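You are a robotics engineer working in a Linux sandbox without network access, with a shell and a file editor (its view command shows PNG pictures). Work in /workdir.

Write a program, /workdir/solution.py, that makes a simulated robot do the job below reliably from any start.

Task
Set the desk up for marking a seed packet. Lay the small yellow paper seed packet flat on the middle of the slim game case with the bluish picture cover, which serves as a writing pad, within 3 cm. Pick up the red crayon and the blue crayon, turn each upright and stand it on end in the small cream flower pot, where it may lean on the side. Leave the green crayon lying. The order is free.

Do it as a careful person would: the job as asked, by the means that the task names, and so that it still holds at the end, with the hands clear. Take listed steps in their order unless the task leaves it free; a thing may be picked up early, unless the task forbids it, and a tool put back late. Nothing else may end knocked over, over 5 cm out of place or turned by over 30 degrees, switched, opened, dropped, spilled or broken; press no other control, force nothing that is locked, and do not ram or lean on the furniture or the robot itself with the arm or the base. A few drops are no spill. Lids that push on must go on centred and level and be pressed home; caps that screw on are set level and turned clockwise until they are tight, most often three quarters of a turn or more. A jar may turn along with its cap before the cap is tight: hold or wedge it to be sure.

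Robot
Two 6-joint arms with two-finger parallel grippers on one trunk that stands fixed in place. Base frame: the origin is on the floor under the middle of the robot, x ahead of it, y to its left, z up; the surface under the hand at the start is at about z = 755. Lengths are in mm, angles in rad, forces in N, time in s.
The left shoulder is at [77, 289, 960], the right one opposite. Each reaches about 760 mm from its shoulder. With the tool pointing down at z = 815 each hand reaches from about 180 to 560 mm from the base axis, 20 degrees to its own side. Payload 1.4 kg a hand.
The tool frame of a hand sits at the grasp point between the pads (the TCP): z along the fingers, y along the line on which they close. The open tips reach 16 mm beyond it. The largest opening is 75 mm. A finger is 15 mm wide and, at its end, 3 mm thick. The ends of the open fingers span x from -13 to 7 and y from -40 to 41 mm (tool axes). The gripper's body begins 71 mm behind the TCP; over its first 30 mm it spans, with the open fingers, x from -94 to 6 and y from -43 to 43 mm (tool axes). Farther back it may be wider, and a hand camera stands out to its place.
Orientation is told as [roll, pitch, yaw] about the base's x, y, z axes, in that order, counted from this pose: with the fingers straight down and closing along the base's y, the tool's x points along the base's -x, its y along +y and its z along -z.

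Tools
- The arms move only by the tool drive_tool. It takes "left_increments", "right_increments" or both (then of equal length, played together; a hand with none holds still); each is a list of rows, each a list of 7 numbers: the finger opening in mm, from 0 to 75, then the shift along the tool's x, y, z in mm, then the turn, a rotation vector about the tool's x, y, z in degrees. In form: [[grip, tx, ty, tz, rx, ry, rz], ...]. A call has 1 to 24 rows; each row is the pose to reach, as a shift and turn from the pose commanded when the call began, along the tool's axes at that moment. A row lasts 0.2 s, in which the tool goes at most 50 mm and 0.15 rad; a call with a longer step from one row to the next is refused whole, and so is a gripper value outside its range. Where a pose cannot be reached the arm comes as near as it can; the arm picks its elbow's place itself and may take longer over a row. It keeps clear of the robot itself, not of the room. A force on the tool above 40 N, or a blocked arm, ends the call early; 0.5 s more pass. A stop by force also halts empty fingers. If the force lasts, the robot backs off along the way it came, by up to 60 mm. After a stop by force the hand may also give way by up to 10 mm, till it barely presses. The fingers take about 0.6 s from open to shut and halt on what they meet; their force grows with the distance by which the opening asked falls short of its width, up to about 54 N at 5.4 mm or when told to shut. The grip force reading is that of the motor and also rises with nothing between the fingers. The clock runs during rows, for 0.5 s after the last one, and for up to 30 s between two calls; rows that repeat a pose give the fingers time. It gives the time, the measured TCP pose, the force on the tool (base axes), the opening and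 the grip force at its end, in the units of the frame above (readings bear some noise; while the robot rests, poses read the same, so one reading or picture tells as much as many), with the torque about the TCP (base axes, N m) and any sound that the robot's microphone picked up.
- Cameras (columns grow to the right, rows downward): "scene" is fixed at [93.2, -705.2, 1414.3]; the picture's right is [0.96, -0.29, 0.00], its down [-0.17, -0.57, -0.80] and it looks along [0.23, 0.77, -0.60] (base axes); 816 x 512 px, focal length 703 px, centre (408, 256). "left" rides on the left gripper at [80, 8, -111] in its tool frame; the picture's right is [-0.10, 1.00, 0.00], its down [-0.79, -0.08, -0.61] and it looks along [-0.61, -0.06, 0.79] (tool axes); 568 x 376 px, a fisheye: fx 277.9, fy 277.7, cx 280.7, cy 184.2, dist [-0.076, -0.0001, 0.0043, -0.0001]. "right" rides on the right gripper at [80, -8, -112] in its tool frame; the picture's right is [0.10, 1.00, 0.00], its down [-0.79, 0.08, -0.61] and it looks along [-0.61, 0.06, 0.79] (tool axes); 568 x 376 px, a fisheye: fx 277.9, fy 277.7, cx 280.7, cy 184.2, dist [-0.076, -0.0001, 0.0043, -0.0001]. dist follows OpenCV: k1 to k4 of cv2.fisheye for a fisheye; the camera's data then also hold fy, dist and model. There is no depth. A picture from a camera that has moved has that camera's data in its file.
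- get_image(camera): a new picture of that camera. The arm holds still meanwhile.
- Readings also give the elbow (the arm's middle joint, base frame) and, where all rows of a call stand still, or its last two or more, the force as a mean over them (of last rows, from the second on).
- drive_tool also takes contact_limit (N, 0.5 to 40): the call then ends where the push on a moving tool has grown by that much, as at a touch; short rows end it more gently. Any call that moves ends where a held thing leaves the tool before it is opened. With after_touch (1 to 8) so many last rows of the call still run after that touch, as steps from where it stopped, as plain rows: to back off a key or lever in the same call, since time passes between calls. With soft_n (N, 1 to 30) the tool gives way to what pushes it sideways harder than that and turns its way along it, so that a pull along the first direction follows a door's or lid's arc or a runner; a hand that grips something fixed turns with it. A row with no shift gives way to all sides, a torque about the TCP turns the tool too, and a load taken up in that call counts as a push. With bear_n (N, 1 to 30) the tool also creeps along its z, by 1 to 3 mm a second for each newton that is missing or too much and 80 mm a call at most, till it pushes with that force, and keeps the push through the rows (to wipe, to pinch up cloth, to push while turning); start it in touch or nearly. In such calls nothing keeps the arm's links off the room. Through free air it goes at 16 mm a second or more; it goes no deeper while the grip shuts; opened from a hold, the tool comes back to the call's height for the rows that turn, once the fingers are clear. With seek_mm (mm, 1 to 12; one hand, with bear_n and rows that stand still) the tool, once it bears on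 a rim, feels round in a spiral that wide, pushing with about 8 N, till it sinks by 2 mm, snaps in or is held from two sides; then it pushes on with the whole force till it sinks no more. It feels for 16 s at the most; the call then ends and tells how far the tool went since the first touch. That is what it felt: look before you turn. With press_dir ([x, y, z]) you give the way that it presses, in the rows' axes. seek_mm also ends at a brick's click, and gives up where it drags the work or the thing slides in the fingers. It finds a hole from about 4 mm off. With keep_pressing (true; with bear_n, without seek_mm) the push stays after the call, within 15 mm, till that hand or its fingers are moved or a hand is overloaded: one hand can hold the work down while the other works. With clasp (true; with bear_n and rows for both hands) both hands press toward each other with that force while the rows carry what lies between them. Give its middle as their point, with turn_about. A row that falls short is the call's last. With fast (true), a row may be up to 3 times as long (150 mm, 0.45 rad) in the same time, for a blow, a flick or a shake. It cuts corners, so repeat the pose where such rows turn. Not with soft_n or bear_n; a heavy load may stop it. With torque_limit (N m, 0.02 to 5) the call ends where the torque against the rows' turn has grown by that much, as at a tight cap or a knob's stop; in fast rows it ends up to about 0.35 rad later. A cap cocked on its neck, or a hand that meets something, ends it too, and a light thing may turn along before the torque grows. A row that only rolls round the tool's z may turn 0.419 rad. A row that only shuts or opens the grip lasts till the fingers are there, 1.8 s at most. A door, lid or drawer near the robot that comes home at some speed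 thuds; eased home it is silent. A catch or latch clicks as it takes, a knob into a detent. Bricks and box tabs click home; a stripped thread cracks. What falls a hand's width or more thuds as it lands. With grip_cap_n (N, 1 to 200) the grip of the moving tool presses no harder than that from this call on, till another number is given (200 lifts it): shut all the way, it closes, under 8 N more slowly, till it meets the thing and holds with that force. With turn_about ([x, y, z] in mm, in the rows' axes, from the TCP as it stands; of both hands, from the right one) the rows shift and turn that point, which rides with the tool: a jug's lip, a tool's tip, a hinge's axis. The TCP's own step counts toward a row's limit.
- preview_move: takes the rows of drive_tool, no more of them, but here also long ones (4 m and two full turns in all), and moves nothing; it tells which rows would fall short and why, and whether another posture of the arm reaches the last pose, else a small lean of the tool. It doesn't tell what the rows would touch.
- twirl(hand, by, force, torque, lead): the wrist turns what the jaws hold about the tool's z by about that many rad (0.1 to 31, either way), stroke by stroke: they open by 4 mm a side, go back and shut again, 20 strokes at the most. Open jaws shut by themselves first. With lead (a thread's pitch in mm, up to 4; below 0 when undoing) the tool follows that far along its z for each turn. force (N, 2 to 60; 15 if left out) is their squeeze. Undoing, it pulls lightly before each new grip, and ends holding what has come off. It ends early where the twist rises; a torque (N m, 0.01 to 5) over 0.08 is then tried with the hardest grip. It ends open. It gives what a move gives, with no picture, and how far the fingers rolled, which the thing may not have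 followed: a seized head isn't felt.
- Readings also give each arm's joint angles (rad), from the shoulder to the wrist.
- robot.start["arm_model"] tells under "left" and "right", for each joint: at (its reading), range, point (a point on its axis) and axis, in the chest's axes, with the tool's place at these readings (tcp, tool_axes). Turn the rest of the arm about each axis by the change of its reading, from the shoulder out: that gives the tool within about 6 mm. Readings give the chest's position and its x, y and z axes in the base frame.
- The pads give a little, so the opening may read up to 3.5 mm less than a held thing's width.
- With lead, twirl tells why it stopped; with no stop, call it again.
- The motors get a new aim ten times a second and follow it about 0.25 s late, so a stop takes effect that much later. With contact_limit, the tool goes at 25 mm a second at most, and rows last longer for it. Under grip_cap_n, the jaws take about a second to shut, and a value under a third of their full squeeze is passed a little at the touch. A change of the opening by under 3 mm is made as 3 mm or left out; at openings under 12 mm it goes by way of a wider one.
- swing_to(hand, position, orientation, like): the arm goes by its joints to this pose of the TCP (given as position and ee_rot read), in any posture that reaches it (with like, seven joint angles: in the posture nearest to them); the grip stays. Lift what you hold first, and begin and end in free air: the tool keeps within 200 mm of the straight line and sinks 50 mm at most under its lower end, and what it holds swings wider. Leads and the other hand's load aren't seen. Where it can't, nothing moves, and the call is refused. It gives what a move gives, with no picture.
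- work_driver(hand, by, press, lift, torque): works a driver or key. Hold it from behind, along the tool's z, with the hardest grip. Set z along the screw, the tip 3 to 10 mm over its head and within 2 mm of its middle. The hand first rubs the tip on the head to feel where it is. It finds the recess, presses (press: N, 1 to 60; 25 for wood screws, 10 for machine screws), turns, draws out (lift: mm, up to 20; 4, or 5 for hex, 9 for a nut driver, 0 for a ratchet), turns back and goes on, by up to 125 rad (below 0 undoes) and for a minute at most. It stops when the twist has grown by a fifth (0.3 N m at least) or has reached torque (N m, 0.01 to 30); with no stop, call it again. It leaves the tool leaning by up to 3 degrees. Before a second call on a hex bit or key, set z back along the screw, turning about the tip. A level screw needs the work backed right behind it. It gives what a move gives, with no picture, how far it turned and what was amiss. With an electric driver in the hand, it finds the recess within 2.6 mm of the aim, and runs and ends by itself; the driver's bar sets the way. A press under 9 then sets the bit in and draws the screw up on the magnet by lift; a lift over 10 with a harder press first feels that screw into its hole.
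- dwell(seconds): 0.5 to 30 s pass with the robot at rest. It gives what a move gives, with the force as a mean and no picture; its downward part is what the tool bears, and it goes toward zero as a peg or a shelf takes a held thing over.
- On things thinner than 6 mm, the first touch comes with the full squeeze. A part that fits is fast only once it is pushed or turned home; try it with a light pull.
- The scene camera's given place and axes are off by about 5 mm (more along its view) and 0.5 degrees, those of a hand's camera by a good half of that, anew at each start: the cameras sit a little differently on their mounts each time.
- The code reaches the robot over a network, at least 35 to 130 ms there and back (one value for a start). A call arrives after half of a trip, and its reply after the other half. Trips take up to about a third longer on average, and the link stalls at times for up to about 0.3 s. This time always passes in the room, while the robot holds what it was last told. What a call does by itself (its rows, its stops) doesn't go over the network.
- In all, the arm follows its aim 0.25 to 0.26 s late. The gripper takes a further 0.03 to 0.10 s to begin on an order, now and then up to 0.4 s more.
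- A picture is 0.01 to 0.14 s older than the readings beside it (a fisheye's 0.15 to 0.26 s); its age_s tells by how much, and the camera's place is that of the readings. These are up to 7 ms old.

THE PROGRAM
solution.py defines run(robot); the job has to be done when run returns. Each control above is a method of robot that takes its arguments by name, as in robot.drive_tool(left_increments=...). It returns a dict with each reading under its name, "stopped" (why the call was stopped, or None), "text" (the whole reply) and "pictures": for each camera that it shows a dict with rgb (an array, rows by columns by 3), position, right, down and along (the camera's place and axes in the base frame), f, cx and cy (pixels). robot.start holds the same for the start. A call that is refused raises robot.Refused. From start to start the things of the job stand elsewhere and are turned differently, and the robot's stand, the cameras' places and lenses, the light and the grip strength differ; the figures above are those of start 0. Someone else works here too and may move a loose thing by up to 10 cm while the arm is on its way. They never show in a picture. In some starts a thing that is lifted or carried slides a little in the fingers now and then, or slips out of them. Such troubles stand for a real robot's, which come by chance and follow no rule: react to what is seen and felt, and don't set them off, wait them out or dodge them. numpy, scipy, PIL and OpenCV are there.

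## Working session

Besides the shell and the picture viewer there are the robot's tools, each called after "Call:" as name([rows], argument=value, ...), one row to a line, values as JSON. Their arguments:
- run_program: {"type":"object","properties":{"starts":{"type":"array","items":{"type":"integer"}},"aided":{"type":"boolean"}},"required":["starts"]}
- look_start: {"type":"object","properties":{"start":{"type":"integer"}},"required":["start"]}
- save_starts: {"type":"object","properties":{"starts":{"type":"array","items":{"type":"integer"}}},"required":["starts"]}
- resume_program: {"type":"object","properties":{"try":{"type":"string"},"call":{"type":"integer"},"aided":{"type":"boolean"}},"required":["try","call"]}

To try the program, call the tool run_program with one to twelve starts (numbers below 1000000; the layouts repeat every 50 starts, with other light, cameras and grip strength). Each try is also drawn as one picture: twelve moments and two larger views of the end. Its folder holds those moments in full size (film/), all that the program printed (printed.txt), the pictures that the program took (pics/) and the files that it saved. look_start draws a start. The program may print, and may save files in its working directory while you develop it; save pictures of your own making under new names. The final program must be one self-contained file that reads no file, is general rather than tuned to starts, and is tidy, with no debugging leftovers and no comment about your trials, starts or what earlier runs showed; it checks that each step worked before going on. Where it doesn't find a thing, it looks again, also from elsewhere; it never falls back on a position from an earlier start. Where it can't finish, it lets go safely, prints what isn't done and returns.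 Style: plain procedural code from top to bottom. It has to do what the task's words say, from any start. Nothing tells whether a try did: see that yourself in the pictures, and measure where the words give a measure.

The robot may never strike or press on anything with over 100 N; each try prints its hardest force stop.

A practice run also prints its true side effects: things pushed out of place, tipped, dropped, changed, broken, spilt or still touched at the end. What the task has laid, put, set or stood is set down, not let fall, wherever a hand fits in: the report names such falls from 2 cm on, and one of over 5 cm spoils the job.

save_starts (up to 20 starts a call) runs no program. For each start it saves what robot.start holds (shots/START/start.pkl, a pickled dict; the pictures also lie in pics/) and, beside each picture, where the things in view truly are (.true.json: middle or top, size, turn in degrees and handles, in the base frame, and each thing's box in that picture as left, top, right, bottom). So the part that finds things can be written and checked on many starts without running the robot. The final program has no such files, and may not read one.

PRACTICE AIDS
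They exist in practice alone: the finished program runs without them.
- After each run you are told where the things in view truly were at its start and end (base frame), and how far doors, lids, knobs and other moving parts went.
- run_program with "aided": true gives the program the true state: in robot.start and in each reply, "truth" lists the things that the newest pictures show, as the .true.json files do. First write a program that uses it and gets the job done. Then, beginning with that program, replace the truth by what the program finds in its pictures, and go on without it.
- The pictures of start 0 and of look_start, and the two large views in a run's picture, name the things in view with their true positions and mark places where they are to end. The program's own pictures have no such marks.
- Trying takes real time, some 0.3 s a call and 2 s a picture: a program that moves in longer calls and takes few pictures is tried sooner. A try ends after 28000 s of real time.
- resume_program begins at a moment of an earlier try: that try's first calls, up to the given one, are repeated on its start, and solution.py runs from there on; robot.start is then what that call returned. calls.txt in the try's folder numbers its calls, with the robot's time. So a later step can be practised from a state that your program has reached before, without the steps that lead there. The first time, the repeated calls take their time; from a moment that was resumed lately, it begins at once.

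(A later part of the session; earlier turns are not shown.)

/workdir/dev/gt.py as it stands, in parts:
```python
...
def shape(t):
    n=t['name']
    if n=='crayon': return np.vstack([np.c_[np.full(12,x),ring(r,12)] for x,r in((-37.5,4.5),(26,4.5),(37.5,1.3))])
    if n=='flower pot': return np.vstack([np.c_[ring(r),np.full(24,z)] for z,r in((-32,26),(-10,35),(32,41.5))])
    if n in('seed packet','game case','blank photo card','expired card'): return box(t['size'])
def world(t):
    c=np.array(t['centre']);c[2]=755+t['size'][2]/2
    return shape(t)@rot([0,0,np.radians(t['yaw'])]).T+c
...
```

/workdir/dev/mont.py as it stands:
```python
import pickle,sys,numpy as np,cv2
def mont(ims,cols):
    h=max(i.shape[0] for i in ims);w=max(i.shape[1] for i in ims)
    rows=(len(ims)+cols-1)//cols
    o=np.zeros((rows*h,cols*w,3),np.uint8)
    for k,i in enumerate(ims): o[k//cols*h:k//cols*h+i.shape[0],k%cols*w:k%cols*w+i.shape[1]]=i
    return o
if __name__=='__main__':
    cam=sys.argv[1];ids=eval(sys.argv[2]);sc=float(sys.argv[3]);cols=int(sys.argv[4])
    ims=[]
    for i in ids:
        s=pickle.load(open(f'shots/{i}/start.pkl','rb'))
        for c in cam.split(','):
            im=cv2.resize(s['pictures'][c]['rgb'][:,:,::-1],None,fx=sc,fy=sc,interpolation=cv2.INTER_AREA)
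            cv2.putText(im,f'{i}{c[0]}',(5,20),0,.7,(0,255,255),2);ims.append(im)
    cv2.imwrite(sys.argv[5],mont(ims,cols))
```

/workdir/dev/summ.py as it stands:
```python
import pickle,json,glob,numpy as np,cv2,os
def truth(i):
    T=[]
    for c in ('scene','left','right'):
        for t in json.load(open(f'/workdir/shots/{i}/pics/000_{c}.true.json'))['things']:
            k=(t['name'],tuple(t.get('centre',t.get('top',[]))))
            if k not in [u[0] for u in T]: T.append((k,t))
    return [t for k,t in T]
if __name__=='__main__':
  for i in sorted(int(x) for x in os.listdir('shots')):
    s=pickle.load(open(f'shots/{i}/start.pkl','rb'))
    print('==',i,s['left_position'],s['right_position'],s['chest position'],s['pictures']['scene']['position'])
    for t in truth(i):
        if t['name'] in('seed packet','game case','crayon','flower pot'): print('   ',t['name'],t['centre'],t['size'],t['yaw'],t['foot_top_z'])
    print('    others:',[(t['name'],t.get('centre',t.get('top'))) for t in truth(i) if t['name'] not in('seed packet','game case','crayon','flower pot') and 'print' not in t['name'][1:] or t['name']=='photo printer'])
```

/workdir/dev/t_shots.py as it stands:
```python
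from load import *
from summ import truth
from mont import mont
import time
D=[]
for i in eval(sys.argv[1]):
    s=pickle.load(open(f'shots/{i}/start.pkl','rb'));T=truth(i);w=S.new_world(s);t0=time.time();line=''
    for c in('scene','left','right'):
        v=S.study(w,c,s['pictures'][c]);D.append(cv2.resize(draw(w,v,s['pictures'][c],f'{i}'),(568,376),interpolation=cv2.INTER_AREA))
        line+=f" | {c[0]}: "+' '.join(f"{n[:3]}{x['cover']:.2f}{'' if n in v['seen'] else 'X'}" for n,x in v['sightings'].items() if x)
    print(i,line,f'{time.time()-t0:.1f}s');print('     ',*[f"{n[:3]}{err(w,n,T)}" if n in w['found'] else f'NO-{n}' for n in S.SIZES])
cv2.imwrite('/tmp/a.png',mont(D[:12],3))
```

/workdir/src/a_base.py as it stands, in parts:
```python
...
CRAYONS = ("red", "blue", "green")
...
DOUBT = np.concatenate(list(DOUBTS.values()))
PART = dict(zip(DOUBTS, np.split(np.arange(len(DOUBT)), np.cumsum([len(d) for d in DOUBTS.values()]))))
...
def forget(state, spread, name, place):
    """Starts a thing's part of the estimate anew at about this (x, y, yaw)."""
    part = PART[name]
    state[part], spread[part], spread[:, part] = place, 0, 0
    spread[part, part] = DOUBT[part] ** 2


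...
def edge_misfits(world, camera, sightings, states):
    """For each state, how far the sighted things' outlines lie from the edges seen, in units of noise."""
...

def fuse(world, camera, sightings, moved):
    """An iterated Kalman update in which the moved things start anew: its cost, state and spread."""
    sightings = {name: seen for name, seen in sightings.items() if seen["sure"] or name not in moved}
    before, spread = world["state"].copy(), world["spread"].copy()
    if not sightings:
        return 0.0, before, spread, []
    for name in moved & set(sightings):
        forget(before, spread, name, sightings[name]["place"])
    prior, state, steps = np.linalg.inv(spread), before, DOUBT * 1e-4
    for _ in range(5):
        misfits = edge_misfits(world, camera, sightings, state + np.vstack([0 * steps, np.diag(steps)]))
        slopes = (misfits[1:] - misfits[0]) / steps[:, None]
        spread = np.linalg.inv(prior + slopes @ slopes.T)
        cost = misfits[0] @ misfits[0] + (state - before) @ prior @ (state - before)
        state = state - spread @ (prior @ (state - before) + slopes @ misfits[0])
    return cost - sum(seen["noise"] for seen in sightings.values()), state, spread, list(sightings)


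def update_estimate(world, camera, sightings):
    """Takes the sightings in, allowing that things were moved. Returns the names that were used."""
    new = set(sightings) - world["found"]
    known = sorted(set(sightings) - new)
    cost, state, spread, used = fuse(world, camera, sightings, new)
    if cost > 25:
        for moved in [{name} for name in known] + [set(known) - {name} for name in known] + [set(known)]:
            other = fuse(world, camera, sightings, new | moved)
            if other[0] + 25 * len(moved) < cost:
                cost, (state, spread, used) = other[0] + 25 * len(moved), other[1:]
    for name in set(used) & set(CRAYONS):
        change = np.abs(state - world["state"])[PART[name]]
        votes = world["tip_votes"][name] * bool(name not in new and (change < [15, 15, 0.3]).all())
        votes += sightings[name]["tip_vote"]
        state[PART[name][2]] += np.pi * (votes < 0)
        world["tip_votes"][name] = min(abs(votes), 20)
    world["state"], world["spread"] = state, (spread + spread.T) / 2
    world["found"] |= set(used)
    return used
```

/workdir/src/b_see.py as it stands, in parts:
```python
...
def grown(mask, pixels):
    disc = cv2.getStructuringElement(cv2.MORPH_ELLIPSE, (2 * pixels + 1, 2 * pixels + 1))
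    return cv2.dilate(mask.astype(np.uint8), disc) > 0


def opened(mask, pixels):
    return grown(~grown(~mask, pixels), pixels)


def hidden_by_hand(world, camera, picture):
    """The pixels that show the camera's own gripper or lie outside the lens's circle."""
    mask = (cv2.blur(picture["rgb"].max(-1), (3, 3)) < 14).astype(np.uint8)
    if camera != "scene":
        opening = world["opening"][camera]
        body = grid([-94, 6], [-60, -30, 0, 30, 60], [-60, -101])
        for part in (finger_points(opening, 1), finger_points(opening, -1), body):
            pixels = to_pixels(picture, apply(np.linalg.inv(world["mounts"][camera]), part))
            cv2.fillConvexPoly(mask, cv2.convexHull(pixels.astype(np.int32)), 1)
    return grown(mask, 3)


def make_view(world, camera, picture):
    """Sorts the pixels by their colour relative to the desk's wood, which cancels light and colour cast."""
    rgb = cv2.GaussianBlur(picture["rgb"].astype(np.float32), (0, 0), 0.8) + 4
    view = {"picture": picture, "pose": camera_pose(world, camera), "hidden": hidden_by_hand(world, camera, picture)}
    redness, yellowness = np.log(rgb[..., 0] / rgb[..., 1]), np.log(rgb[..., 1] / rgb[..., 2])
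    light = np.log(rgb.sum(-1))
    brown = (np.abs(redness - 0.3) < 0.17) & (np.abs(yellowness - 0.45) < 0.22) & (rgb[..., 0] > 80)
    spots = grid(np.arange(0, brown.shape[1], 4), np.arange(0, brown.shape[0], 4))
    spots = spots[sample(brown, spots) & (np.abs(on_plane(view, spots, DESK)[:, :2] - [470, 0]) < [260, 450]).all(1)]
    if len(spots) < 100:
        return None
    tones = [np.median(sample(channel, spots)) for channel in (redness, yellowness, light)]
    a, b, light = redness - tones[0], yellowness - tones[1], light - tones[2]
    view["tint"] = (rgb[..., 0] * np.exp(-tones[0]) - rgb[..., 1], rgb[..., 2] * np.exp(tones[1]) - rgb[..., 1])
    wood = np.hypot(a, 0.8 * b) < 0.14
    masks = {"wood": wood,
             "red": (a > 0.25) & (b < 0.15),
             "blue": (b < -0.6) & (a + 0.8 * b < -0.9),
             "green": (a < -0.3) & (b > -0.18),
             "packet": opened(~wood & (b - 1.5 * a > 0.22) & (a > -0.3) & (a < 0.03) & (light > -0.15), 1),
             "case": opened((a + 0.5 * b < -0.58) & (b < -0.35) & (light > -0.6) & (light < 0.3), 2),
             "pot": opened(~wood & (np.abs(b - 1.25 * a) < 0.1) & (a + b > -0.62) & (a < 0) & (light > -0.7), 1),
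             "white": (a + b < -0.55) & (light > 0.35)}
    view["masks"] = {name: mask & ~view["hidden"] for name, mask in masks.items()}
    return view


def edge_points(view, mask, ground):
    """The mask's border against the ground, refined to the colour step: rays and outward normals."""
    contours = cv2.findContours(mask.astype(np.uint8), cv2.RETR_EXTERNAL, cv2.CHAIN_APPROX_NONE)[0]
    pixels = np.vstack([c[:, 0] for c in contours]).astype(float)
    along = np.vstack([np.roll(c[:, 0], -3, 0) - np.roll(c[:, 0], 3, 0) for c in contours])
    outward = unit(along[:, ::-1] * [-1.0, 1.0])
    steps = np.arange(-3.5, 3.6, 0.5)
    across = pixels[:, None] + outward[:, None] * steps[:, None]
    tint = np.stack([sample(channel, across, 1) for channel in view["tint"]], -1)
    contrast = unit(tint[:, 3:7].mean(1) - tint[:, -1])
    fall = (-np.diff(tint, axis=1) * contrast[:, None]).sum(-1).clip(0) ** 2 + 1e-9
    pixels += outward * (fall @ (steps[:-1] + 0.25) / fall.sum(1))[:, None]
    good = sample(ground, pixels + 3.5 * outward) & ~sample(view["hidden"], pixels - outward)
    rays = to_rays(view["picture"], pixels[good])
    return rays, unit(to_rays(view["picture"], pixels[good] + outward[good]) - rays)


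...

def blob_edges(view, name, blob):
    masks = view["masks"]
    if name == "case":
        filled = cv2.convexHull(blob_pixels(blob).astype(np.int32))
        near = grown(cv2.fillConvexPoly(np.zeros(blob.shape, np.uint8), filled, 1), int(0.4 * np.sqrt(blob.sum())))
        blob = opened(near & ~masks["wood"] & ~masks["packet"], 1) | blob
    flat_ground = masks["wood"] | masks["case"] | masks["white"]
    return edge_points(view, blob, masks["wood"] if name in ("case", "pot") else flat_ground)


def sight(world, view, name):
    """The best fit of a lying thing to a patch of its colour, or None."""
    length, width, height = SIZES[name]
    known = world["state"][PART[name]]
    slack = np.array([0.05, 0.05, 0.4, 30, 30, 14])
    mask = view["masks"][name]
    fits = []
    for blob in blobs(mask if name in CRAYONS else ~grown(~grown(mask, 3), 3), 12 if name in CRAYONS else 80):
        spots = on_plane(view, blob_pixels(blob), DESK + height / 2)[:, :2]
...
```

```bash
cd /workdir; python3 dev/t_shots.py "[2,3,8,34]" >/dev/null
```

```text
(no output)
```

View /tmp/a.png

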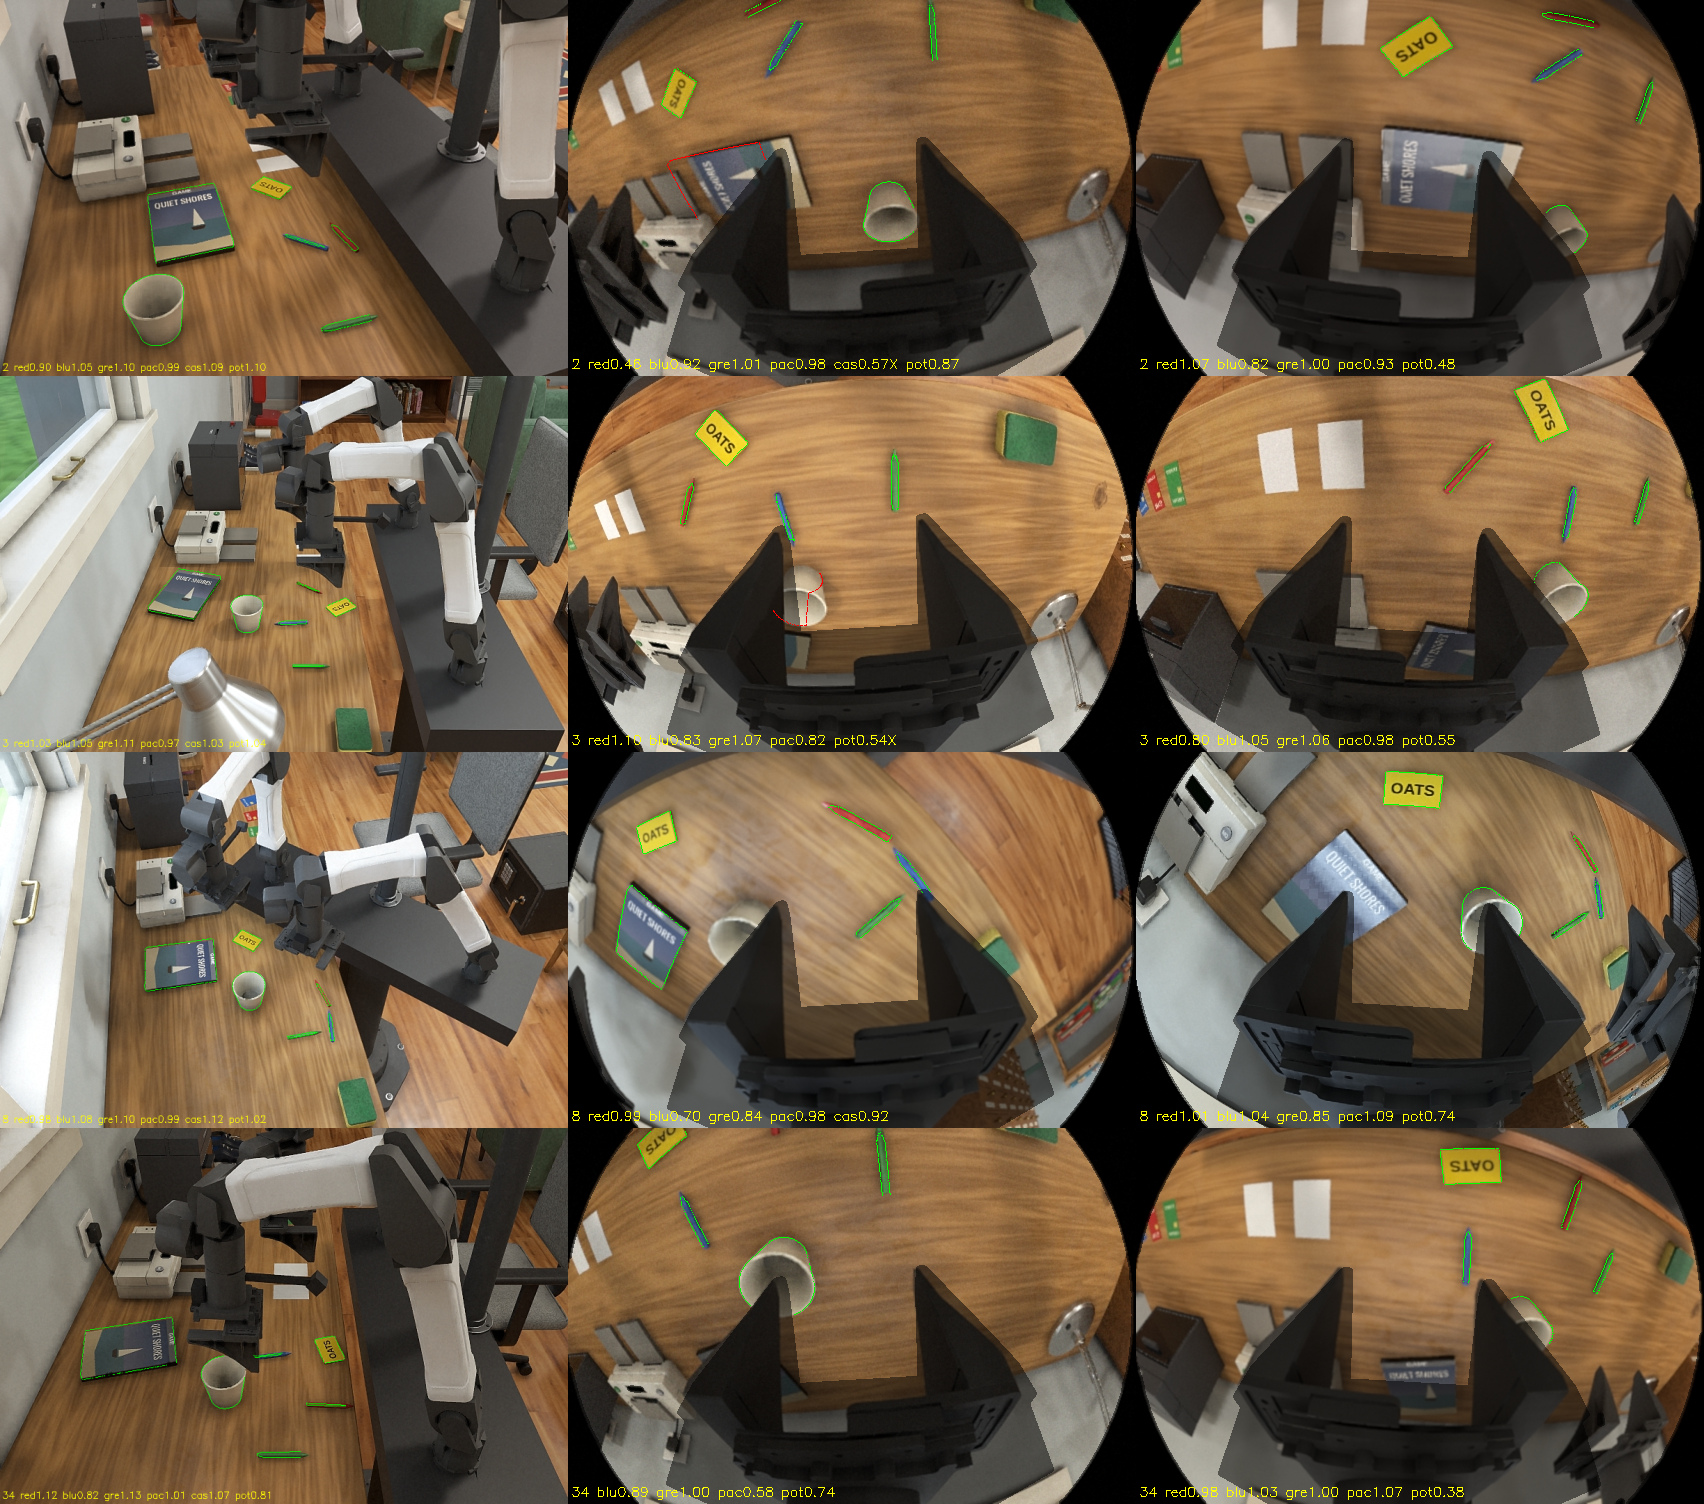

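```bash
cd /workdir; python3 - <<'E'
import pickle,numpy as np,cv2
for i in range(0,35,5):
    s=pickle.load(open(f'shots/{i}/start.pkl','rb'))
    for c in('left','right'):
        p=s['pictures'][c];m=cv2.blur(p['rgb'].max(-1),(3,3))>12
        cn=max(cv2.findContours(m.astype(np.uint8),0,1)[0],key=len)[:,0];cn=cn[(cn[:,1]>3)&(cn[:,1]<250)&(cn[:,0]>2)&(cn[:,0]<565)].astype(float)
        a=np.linalg.lstsq(np.c_[2*cn,np.ones(len(cn))],(cn**2).sum(1),rcond=None)[0];print(i,c,a[:2].round(1),np.sqrt(a[2]+a[:2]@a[:2]).round(1),p['cx'],p['cy'],p['f'])
s=pickle.load(open(f'shots/2/start.pkl','rb'));im=s['pictures']['scene']['rgb'];print(im[345:366:2,290]);print(im[250:266:2,270])
cv2.imwrite('/tmp/a.png',cv2.resize(im[230:400,190:370,::-1],None,fx=5,fy=5,interpolation=cv2.INTER_CUBIC))
E
python3 dev/summ.py | grep -A7 "== 2 "
```

```text
0 left [280.7 183.3] 286.0 280.7 184.2 277.9
0 right [280.7 182.2] 284.8 280.7 184.2 277.9
5 left [280.8 183.8] 284.6 280.7 184.2 277.9
5 right [280.4 182.5] 284.5 280.7 184.2 277.9
10 left [280.8 183.9] 285.2 280.7 184.2 277.9
10 right [280.6 184.2] 285.4 280.7 184.2 277.9
15 left [280.9 183.6] 285.2 280.7 184.2 277.9
15 right [280.3 185.1] 285.7 280.7 184.2 277.9
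20 left [281.  182.9] 285.4 280.7 184.2 277.9
20 right [280.5 185.7] 286.1 280.7 184.2 277.9
25 left [280.9 183.6] 284.5 280.7 184.2 277.9
25 right [280.4 183.4] 285.6 280.7 184.2 277.9
30 left [280.9 183.3] 285.2 280.7 184.2 277.9
30 right [280.4 184.2] 285.0 280.7 184.2 277.9
[[ 27  17   8]
 [ 29  20  11]
 [ 27  18   7]
 [ 66  44  23]
 [ 98  67  37]
 [101  69  36]
 [112  75  40]
 [121  82  44]
 [130  88  47]
 [141  97  53]
 [150 102  55]]
[[ 95  67  39]
 [101  70  42]
 [100  69  38]
 [ 90  61  37]
 [191 178 169]
 [199 194 187]
 [102 100 101]
 [ 57  62  76]]
== 2 [305.0, 132.6, 985.2] [310.3, -119.4, 975.0] [0.0, 0.2, 959.9] [ 494.4  677.8 1319.1]
    seed packet [290.0, -131.0, 757.0] [70.0, 45.0, 5.0] -48.0 [755.0, 760.0]
    game case [466.0, -65.0, 762.0] [190.0, 135.0, 14.0] 91.0 [755.0, 769.0]
    crayon [203.0, 56.0, 759.0] [75.0, 9.0, 9.0] -77.0 [755.0, 764.0]
    crayon [270.0, 49.0, 759.0] [75.0, 9.0, 9.0] -42.0 [755.0, 764.0]
    crayon [273.0, 230.0, 759.0] [75.0, 9.0, 9.0] 180.0 [755.0, 764.0]
    flower pot [536.0, 156.0, 787.0] [84.0, 82.0, 64.0] 146.0 [755.0, 819.0]
    others: [('old pot', [536.0, 156.0, 759.0]), ('blank photo card', [250.0, -220.0, 755.0]), ('blank photo card', [250.0, -310.0, 755.0]), ('photo printer', [545.0, -300.0, 787.0]), ('small sponge', [190.0, 420.0, 771.0]), ('printer ribbon lid', [624.0, -300.0, 831.0]), ('used ribbon cartridge', [622.0, -300.0, 810.0])]
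```

View /tmp/a.png

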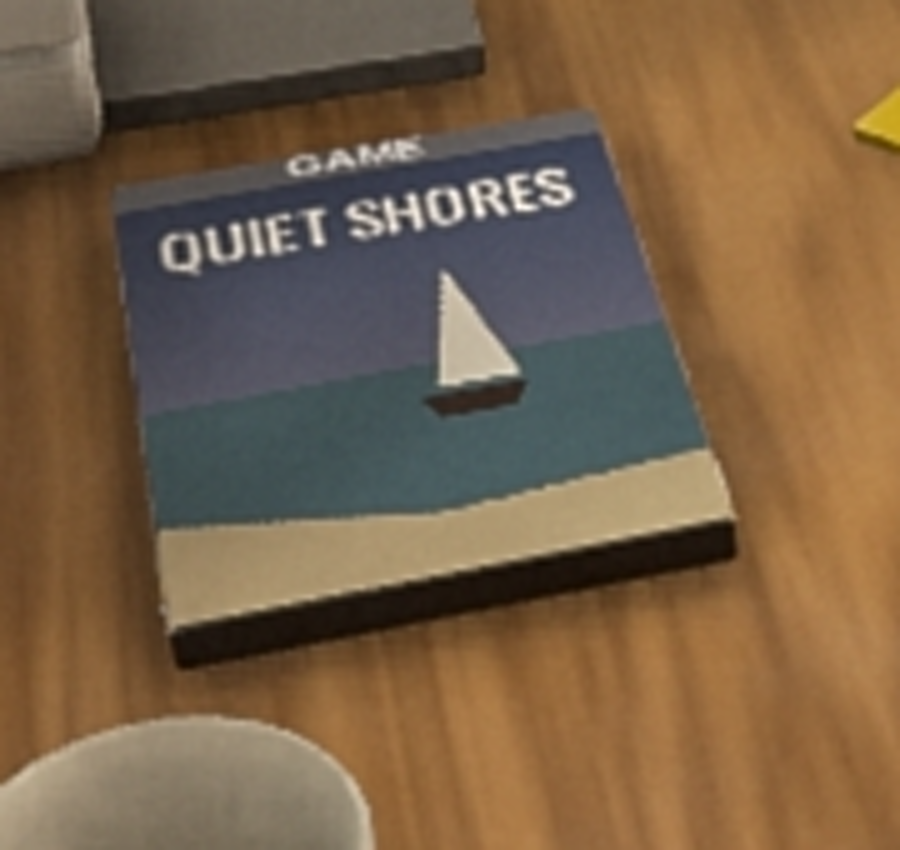

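```bash
cd /workdir; python3 - <<'E'
import re
p='src/b_see.py';s=open(p).read()
s=s.replace('''    mask = (cv2.blur(picture["rgb"].max(-1), (3, 3)) < 14).astype(np.uint8)
    if camera != "scene":
''','''    mask = np.full(picture["rgb"].shape[:2], camera != "scene", np.uint8)
    if camera != "scene":
        cv2.circle(mask, (round(picture["cx"]), round(picture["cy"])), round(picture["f"]), 0, -1)
''')
s=s.replace('''    wood = np.hypot(a, 0.8 * b) < 0.14
''','''    view["colour"] = np.moveaxis(rgb, -1, 0)
    wood = (np.hypot(a, 0.8 * b) < 0.14) & (light > -0.95)
''')
s=s.replace('''(light > -0.6) & (light < 0.3), 2)''','''(light > -0.6) & (light < 0.4), 2)''')
s=s.replace("def edge_points(view, mask, ground):","def edge_points(view, mask, ground, channels):")
s=s.replace('for channel in view["tint"]], -1)','for channel in channels], -1)')
a=s.index("def blob_edges");b=s.index("def sight(")
s=s[:a]+'''def blob_edges(view, name, blob):
    """The edges of a patch of colour. The case is taken with its sides and all of its cover."""
    masks = view["masks"]
    if name == "case":
        labels = cv2.connectedComponents((opened(~masks["wood"] & ~view["hidden"], 2) | blob).astype(np.uint8))[1]
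        whole = np.isin(labels, labels[blob]) & grown(blob, int(np.sqrt(blob.sum())).__min__(60))
        return edge_points(view, whole, masks["wood"], view["colour"])
    ground = masks["wood"] if name == "pot" else masks["wood"] | masks["case"] | masks["white"]
    return edge_points(view, blob, ground, view["tint"])


'''+s[b:]
s=s.replace('''        labels = cv2.connectedComponents((opened(~masks["wood"] & ~view["hidden"], 2) | blob).astype(np.uint8))[1]
        whole = np.isin(labels, labels[blob]) & grown(blob, int(np.sqrt(blob.sum())).__min__(60))
''','''        near = cv2.distanceTransform((~blob).astype(np.uint8), cv2.DIST_L2, 3) < 1.2 * np.sqrt(blob.sum())
        whole = opened(~masks["wood"] & ~view["hidden"], 2) & near | blob
''')
open(p,'w').write(s)
p='src/a_base.py';s=open(p).read()
a=s.index("def fuse(");b=s.index("    for name in set(used) & set(CRAYONS):")
s=s[:a]+'''def fuse(world, camera, sightings, moved):
    """An iterated Kalman update in which the moved things start anew: its cost, state and spread."""
    before, spread = world["state"].copy(), world["spread"].copy()
    if not sightings:
        return 0.0, before, spread
    for name in moved & set(sightings):
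        forget(before, spread, name, sightings[name]["place"])
    prior, state, steps = np.linalg.inv(spread), before, DOUBT * 1e-4
    for _ in range(5):
        misfits = edge_misfits(world, camera, sightings, state + np.vstack([0 * steps, np.diag(steps)]))
        slopes = (misfits[1:] - misfits[0]) / steps[:, None]
        spread = np.linalg.inv(prior + slopes @ slopes.T)
        cost = misfits[0] @ misfits[0] + (state - before) @ prior @ (state - before)
        state = state - spread @ (prior @ (state - before) + slopes @ misfits[0])
    return cost - sum(seen["noise"] for seen in sightings.values()), state, spread


def update_estimate(world, camera, sightings):
    """Takes the sightings in. One that doesn't fit is a moved thing or is dropped. Returns the names used."""
    used = {name: seen for name, seen in sightings.items() if seen["sure"] or name in world["found"]}
    new = set(used) - world["found"]
    cost, state, spread = fuse(world, camera, used, new)
    while cost > 25:
        options = [(20, used, new | {name}) for name in used if used[name]["sure"] and name not in new]
        options += [(40 if used[name]["sure"] and name not in new else 20,
                     {other: used[other] for other in used if other != name}, new) for name in used]
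        results = [fuse(world, camera, *option[1:]) for option in options]
        best = np.argmin([option[0] + result[0] for option, result in zip(options, results)])
        if options[best][0] + results[best][0] > cost:
            break
        (_, used, new), (cost, state, spread) = options[best], results[best]
'''+s[b:]
s=s.replace('''        change = np.abs(state - world["state"])[PART[name]]
        votes = world["tip_votes"][name] * bool(name not in new and (change < [15, 15, 0.3]).all())
        votes += sightings[name]["tip_vote"]
''','''        votes = used[name]["tip_vote"] + (0 if name in new else world["tip_votes"][name])
''').replace("    return used\n","    world['dev']=(cost,new)\n    return set(used)\n")
open(p,'w').write(s)
E
python3 dev/t_shots.py "range(35)" | cut -c1-200
```

```text
0  | s: red1.08 blu0.99 gre1.01 pac0.87 cas0.69 pot0.91 | l: red0.95 blu1.00 gre1.07 pac0.82 cas0.36 pot0.85 | r: red1.05 blu0.94 gre0.48 pac0.66 cas0.43 pot0.87 1.2s
      red[ 2.5 -4.7  0.7] blu[ 5.9 -1.1 -0.2] gre[-2.3 -5.1  0.5] pac[ 6.5 -4.7 -0.2] cas[ 6.8 -3.6 -0.1] pot[ 4.2 -4.8  0. ]
1  | s: red1.04 blu1.08 gre1.08 pac0.94 cas0.83 pot0.93 | l: red1.00 blu0.78 gre1.07 pac1.06 cas0.33 | r: red1.11 blu0.90 gre0.99 pac1.05 cas0.52 pot0.54 0.7s
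      red[-0.6  5.1 -0. ] blu[ 1.6 -0.8  0.8] gre[-6.  -3.1 -0.4] pac[ 0.2 -3.5  0.7] cas[-0.3 -1.4  0.7] pot[-1.2 -1.7  0. ]
2  | s: red0.90 blu1.05 gre1.10 pac0.99 cas1.11 pot1.10 | l: red0.45 blu0.92 gre1.01 pac0.98 cas0.71 pot0.87 | r: red1.07 blu0.82 gre0.97 pac0.93 cas0.86 pot0.48X 1.6s
      red[ 14.6 -14.9  -1.1] blu[ 17.4 -10.1  -0.5] gre[ 7.2 -3.4 -0.2] pac[ 9.2 -4.4 -1. ] cas[ 9.1 -6.3 -0.1] pot[ 2.9 -1.3  0. ]
3  | s: red1.03 blu1.05 gre1.11 pac0.97 cas0.96 pot1.04 | l: red1.10 blu0.83 gre1.07 pac0.82 pot0.54 | r: red0.80 blu1.06 gre1.06 pac0.98 pot0.55X 0.7s
      red[-7.9 -0.3 -0.6] blu[ 0.2 -3.6 -0.5] gre[-6.6 -2.8 -0.4] pac[-2.2 -2.7 -0.4] cas[-5.1 -4.1 -0.1] pot[-4.4 -2.7  0. ]
4  | s: red1.11 blu0.92 gre1.13 pac1.00 cas0.88 pot0.86 | l: red1.06 blu1.07 gre1.01 pac0.88 pot0.67 | r: red1.08 blu0.99 gre0.98 pac0.42 cas0.57 0.8s
      red[-0.4  3.2 -0.5] blu[ 0.1 -2.   0.5] gre[ -0.9  -1.4 179.9] pac[ 0.1 -1.6  0. ] cas[ 0.  -2.4 -0.1] pot[ 0.8 -2.3  0. ]
5  | s: red0.92 blu0.94 gre1.05 pac1.09 cas1.00 pot1.10 | l: red1.01 blu1.07 gre1.07 pac1.01 cas0.31X pot0.30 | r: red0.90 gre0.72 pac0.77 cas0.64 pot0.87 0.9s
      red[ 5.8 -1.7  0.5] blu[ 6.9 12.  -0.1] gre[5.4 4.5 0.1] pac[ 4.4  3.2 -0.4] cas[5.  4.5 0.4] pot[4.5 5.5 0. ]
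6  | s: red0.98 blu0.71X gre1.10 pac0.89 cas0.84 pot1.01 | l: red1.04 gre0.59X pac0.83 cas0.32 pot1.01 | r: red0.86 blu0.70X gre1.00 pac0.50 cas0.32 pot0.97 0.8s
      red[  9.9  -3.7 178.9] NO-blue gre[ 6.2 -1.8 -0.8] pac[ 7.5 -3.6 -1. ] cas[12.4 -6.4 -0.5] pot[10.9 -5.3  0. ]
7  | s: red0.97 blu0.35X gre0.50X pac0.98 cas0.70 pot0.76 | l: red1.02 blu0.78 gre1.07 pac0.99 pot0.84 | r: red1.09 blu0.75 gre0.96 pac0.91 cas0.48 pot0.98 0.5s
      red[ 2.2  3.3 -0.2] blu[   2.9   -1.  -179.6] gre[-0.7 -0.7  0.5] pac[ 2.2 -0.3 -0.6] cas[ 3.8 -0.6 -0.4] pot[ 1.6 -0.8  0. ]
8  | s: red0.98 blu1.08 gre1.10 pac0.99 cas1.11 pot1.02 | l: red0.99 blu0.70 gre0.84 pac0.98 cas0.77 | r: red1.01 blu1.04 gre0.85 pac1.09 cas0.38 pot0.74 0.8s
      red[-8.5 -0.6 -0.4] blu[-10.4  -3.   -0.5] gre[-10.1   2.9  -1. ] pac[-11.3   0.3  -0.9] cas[-10.7  -3.9  -1.2] pot[-8.4 -1.7  0. ]
9  | s: red1.02 blu1.00 gre1.02 pac0.96 cas0.86 pot1.04 | l: red0.94 blu0.73 gre1.01 pac0.93 cas0.53X pot0.74 | r: red1.07 blu0.95 gre0.95 pac0.89 cas1.02 pot0.39X 1.3s
      red[ 0.8  6.5 -1. ] blu[ 1.7 -0.7  0.4] gre[ 1.   0.7 -0.5] pac[ 2.3  0.8 -0.3] cas[ 2.6 -1.5 -0.1] pot[ 3.5 -0.8  0. ]
10  | s: red1.11 blu1.02 gre1.09 pac0.95 cas0.79 pot0.98 | l: red1.08 blu0.94 gre1.06 pac0.80 cas0.43 pot0.97 | r: red1.03 blu1.05 gre1.00 pac0.95 cas0.61 0.7s
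      red[12.5 -2.1 -1. ] blu[14.  -0.5 -0.9] gre[ 7.5 -3.2 -0.7] pac[ 6.2 -0.8 -0.5] cas[ 8.6 -3.5 -1.2] pot[ 8.3 -6.2  0. ]
11  | s: red0.99 blu1.02 gre1.12 pac1.09 cas1.16 pot1.07 | l: red0.96 blu1.00 gre1.08 pac1.08 cas0.36 pot1.02 | r: red0.92 blu1.02 gre0.98 pac0.39 cas0.42 pot0.95 0.9s
      red[ 7.7 -1.3 -0.1] blu[13.6  1.4 -0.2] gre[5.2 0.4 0.1] pac[9.6 3.2 0.3] cas[ 9.8  3.9 -0.4] pot[7.2 1.1 0. ]
12  | s: red1.03 pac0.90 cas0.81 pot0.62 | l: red1.03 blu0.97 gre1.07 pac0.92 pot0.47 | r: red1.06 blu0.89 gre1.00 pac0.88 pot0.48 0.4s
      red[ 2.9 -4.4 -0.2] blu[  5.1  -2.1 179.2] gre[-1.8 -1.8  0.3] pac[ 3.3 -1.6  0.2] cas[ 3.2 -3.6 -0.3] pot[ 1.8 -1.6  0. ]
13  | s: red0.75X blu0.82 gre1.07 pac1.07 cas0.81 pot1.01 | l: red0.90 blu0.96 gre1.07 pac0.84 cas0.43 pot0.54 | r: red0.82 gre0.52 pac1.02 cas0.34X pot0.90 0.6s
      red[-1.8 -0.8 -0.8] blu[-8.1  3.  -0.1] gre[-2.1  0.2  0. ] pac[-4.6  1.8  0.1] cas[-5.4  0.7 -0.1] pot[-5.1 -1.8  0. ]
14  | s: red0.99 blu0.84 gre1.07 pac0.96 cas0.95 pot1.07 | l: red0.94 blu1.01 gre1.04 pac0.97 cas0.31 pot1.02 | r: red1.09 blu0.99 gre1.00 pac0.86 cas0.69 pot0.95 0.9s
      red[ 7.1  3.8 -0.5] blu[ 3.2 -1.4 -0.3] gre[-2.4  3.1  0.1] pac[3.6 3.7 0.1] cas[2.2 4.  0.1] pot[2.2 3.  0. ]
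15  | s: red1.07 blu1.01 gre0.98 pac1.14 cas1.15 pot0.98 | l: red1.04 blu0.87 gre1.07 pac0.89 pot0.54 | r: red0.97 blu0.71 gre0.37X pac1.00 cas0.40 pot0.88 0.5s
      red[-4.9 -2.6  0.4] blu[  0.1  -6.6 179.3] gre[-0.7 -2.5  0.4] pac[-1.5 -1.7  0.5] cas[-1.3 -2.4 -0.2] pot[-2.6 -2.4  0. ]
16  | s: red0.93 blu0.53X gre0.64X pac1.04 cas1.04 pot1.03 | l: red0.80 blu0.42X gre0.97 pac1.02 cas0.54 pot0.49X | r: red0.92 blu1.01 gre1.02 pac0.90 cas0.80 pot0.35 0.7s
      red[ 6.4 -8.1 -0.5] blu[12.3 -4.5 -0.6] gre[ 9.3 -4.8 -0.2] pac[12.  -4.6 -0.9] cas[ 9.6 -7.3 -0.3] pot[ 8.5 -7.3  0. ]
17  | s: red1.00 blu1.13 gre1.12 pac1.00 cas1.10 pot1.06 | l: red0.97 blu1.10 gre1.05 pac1.02 pot1.01 | r: red0.82 blu0.85 gre0.96 pac0.30 pot0.94 0.7s
      red[ 4.9  9.3 -0.3] blu[9.1 1.6 0.2] gre[ 4.6  5.1 -0.4] pac[6.4 8.  0.3] cas[ 8.9  4.9 -0.5] pot[6.  4.8 0. ]
18  | s: red0.86 blu0.89 gre0.83 pac1.09 cas0.84 pot1.05 | l: red1.02 blu0.90 gre0.60 pac1.02 pot0.34X | r: red1.10 blu0.82 gre0.95 pac0.85 cas0.52 pot0.39 0.7s
      red[-1.  10.6 -0.3] blu[ 3.8  0.7 -0.6] gre[-4.1  6.5  0.1] pac[-1.9  7.4 -0.3] cas[-3.1  7.5 -0.1] pot[-2.1  6.8  0. ]
19  | s: red0.72X blu1.06 gre1.10 pac1.09 cas0.55X pot0.98 | l: red0.95 blu0.82 gre0.89 pac0.78 cas0.32X pot0.99 | r: red1.07 blu1.02 gre0.34X pac0.54 pot0.74 0.6s
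      red[2.5 1.  0.3] blu[-0.5 -3.4  0.6] gre[ 3.4 -1.8 -0.3] pac[ 3.7 -2.2 -0.3] NO-case pot[ 3.4 -0.9  0. ]
20  | s: red0.98 blu0.98 gre1.07 pac0.73X cas1.13 pot1.06 | l: red1.09 blu0.78 gre1.03 pac1.03 cas0.67 pot0.36X | r: red0.57 blu0.83 gre0.98 pac0.99 cas0.35 0.8s
      red[-6.1 -9.1  0.7] blu[  -4.3   -9.8 -179.5] gre[-7.6 -7.2  0.3] pac[-5.1 -3.8 -0.8] cas[-5.  -5.1  0.2] pot[-7.5 -4.9  0. ]
21  | s: red0.92 blu0.83 gre1.05 pac1.05 cas1.00 pot1.05 | l: red0.88 blu1.05 gre1.09 pac1.10 pot0.71 | r: red1.10 blu0.97 gre1.05 pac1.03 cas0.34 pot0.92 1.1s
      red[ 6.9  6.1 -0.7] blu[ 5.6  2.2 -0.3] gre[ 2.7 -0.2 -0.5] pac[ 7.4  1.9 -0.2] cas[4.2 3.1 0. ] pot[ 4.3 -2.4  0. ]
22  | s: red1.07 blu0.97 gre1.14 pac0.67X cas1.06 pot1.06 | l: red0.80 blu0.90 gre1.06 pac1.08 pot1.02 | r: red1.02 blu0.94 gre1.01 pac0.90 cas0.42 pot0.55 0.8s
      red[-6.  -1.7 -1.9] blu[ 3.   0.3 -1.5] gre[ 1.1  1.9 -1.5] pac[-1.9  4.3 -1.7] cas[ 3.2 -3.8 -1.5] pot[ 1.5 -1.7  0. ]
23  | s: red1.05 blu0.97 gre0.73X pac1.09 cas0.76 pot0.98 | l: red1.05 blu0.85 gre1.09 pac0.89 pot0.56 | r: red1.08 blu1.02 gre0.87 pac1.07 cas0.40 0.6s
      red[ 1.1 -5.5 -0.3] blu[  2.3 -10.8  -0.5] gre[ 3.  -9.3  0.2] pac[ 2.4 -7.8 -0.6] cas[  2.6 -10.9   0.2] pot[ 2.7 -9.3  0. ]
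24  | s: red1.16 blu1.11 gre1.13 pac1.01 cas0.70 pot1.05 | l: red1.00 blu0.89 gre1.05 pac0.92 pot1.02 | r: red1.01 blu0.52 gre1.02 pac0.98 cas0.36X pot0.85 0.9s
      red[ 4.4 -9.1  0. ] blu[ 6.4 -8.4  0.8] gre[-0.2 -6.4 -0.4] pac[ 2.1 -1.9 -0.8] cas[-0.2 -6.  -0.5] pot[-1.5 -6.7  0. ]
25  | s: red0.92 blu0.87 gre1.14 pac0.91 cas0.91 pot1.09 | l: red1.05 blu0.98 gre0.65X pac0.85 | r: red0.94 blu0.88 gre0.97 pac1.03 cas0.38 pot0.54 0.7s
      red[ 7.1 -3.7 -0. ] blu[10.5  2.2 -0.3] gre[ 6.9 -2.  -0.1] pac[ 8.1 -0.9 -0.4] cas[ 7.4 -1.8 -0.2] pot[ 6.7 -1.7  0. ]
26  | s: red1.11 blu0.90 gre1.06 pac0.84 cas1.12 pot1.08 | l: red1.06 blu0.93 gre1.03 pac0.96 cas0.49X pot0.99 | r: red1.03 blu0.93 gre0.99 pac0.65 cas0.72 pot0.59 1.2s
      red[-11.2   0.5   0.6] blu[-11.8  -5.5   0.1] gre[-15.9  -5.8   0.6] pac[-9.5 -3.2  0.7] cas[-9.5 -3.   0.2] pot[-13.1  -4.7   0. ]
27  | s: red0.68X gre0.42X pac1.01 cas0.89 pot1.03 | l: red0.86 blu0.92 gre1.01 pac1.08 cas0.57 | r: red1.01 blu0.76 gre0.96 pac0.96 cas0.38 pot0.84 0.5s
      red[-0.9  0.5  0.1] blu[ -1.8  -9.2 179.6] gre[-7.9 -5.4 -0.1] pac[-6.3 -5.6  0.3] cas[-5.6 -4.4  0.2] pot[-7.5 -7.1  0. ]
28  | s: red1.14 blu1.14 gre1.13 pac0.74X cas0.36X pot0.47X | l: red1.03 gre1.05 pac0.71X cas0.94 pot0.42X | r: red1.06 blu0.68 gre1.02 pac0.53X cas0.55 pot0.51X 0.5s
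      red[3.8 7.8 0.3] blu[4.4 7.  0.4] gre[1.2 1.9 0.5] NO-packet cas[ 6.6  3.1 -0.6] NO-pot
29  | s: red1.06 blu0.92 gre1.10 pac0.92 cas0.96 pot1.05 | l: red0.94 blu1.01 gre0.78 pac0.85 pot0.96 | r: red0.91 blu0.90 gre0.84 pac1.02 cas0.42 pot0.88 0.9s
      red[-4.8  7.6 -0.4] blu[-3.7  4.8 -0.1] gre[-6.5  4.4 -0.6] pac[-4.1  6.   0.1] cas[-4.4  4.3 -0.8] pot[-3.3  4.8  0. ]
30  | s: blu0.76 gre0.83 pac1.02 cas1.00 pot1.10 | l: red0.92 blu1.00 gre1.04 pac0.85 cas0.39 pot0.61 | r: red0.93 blu1.00 gre1.00 pac1.04 cas0.34X pot0.42 1.0s
      red[ -5.9 -10.6  -0.6] blu[-10.3  -3.   -0.7] gre[-12.4  -8.7  -0.4] pac[-9.3 -7.7  0.4] cas[-10.6  -7.    0.3] pot[-11.7 -10.3   0. ]
31  | s: red1.02 blu1.10 gre1.13 pac0.60X cas0.98 pot0.55X | l: red0.92 blu1.11 gre1.01 pac0.83 pot0.71 | r: red0.95 blu0.85 gre1.05 pac0.95 pot0.90 0.5s
      red[ 3.5 -6.  -0. ] blu[ 1.6  2.6 -0.4] gre[-0.7 -4.3  0. ] pac[0.2 0.3 0.6] cas[-2.5  0.  -0.5] pot[-0.8 -1.4  0. ]
32  | s: red1.11 blu1.00 gre1.09 pac1.08 pot1.07 | l: red0.89 blu0.99 gre1.06 pac0.88 cas0.75 pot0.99 | r: red1.08 blu0.92 gre1.03 pac1.07 cas0.44 pot0.64 0.8s
      red[  8.8  -3.9 179.4] blu[ 4.9 -4.3 -0.5] gre[ 5.2 -5.6 -0.6] pac[ 7.5 -3.4 -0.3] cas[ 6.5 -7.1 -1.2] pot[ 6.2 -6.4  0. ]
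33  | s: red1.13 blu0.71X gre1.09 pac1.04 cas0.93X | l: red0.42 blu0.55X gre0.80 pac0.83 pot1.00 | r: red0.86 blu0.47X gre1.05 pac1.03 pot0.96 0.6s
      red[12.  -5.1  0.1] NO-blue gre[-1.4 -4.4  0.6] pac[ 3.  -3.1 -0.8] NO-case pot[ 6.  -2.2  0. ]
34  | s: red1.12 blu0.82 gre1.13 pac1.01 cas1.19 pot0.81 | l: blu0.89 gre1.00 pac0.58 pot0.74 | r: red0.98 blu1.03 gre1.00 pac1.07 pot0.38 0.7s
      red[ 2.4 -2.8 -0.6] blu[-3.3 -6.4 -1.5] gre[ 4.3 -4.1 -0.2] pac[ 2.4 -2.9 -0.5] cas[ 3.6 -8.4 -1. ] pot[ 2.1 -4.9  0. ]
```

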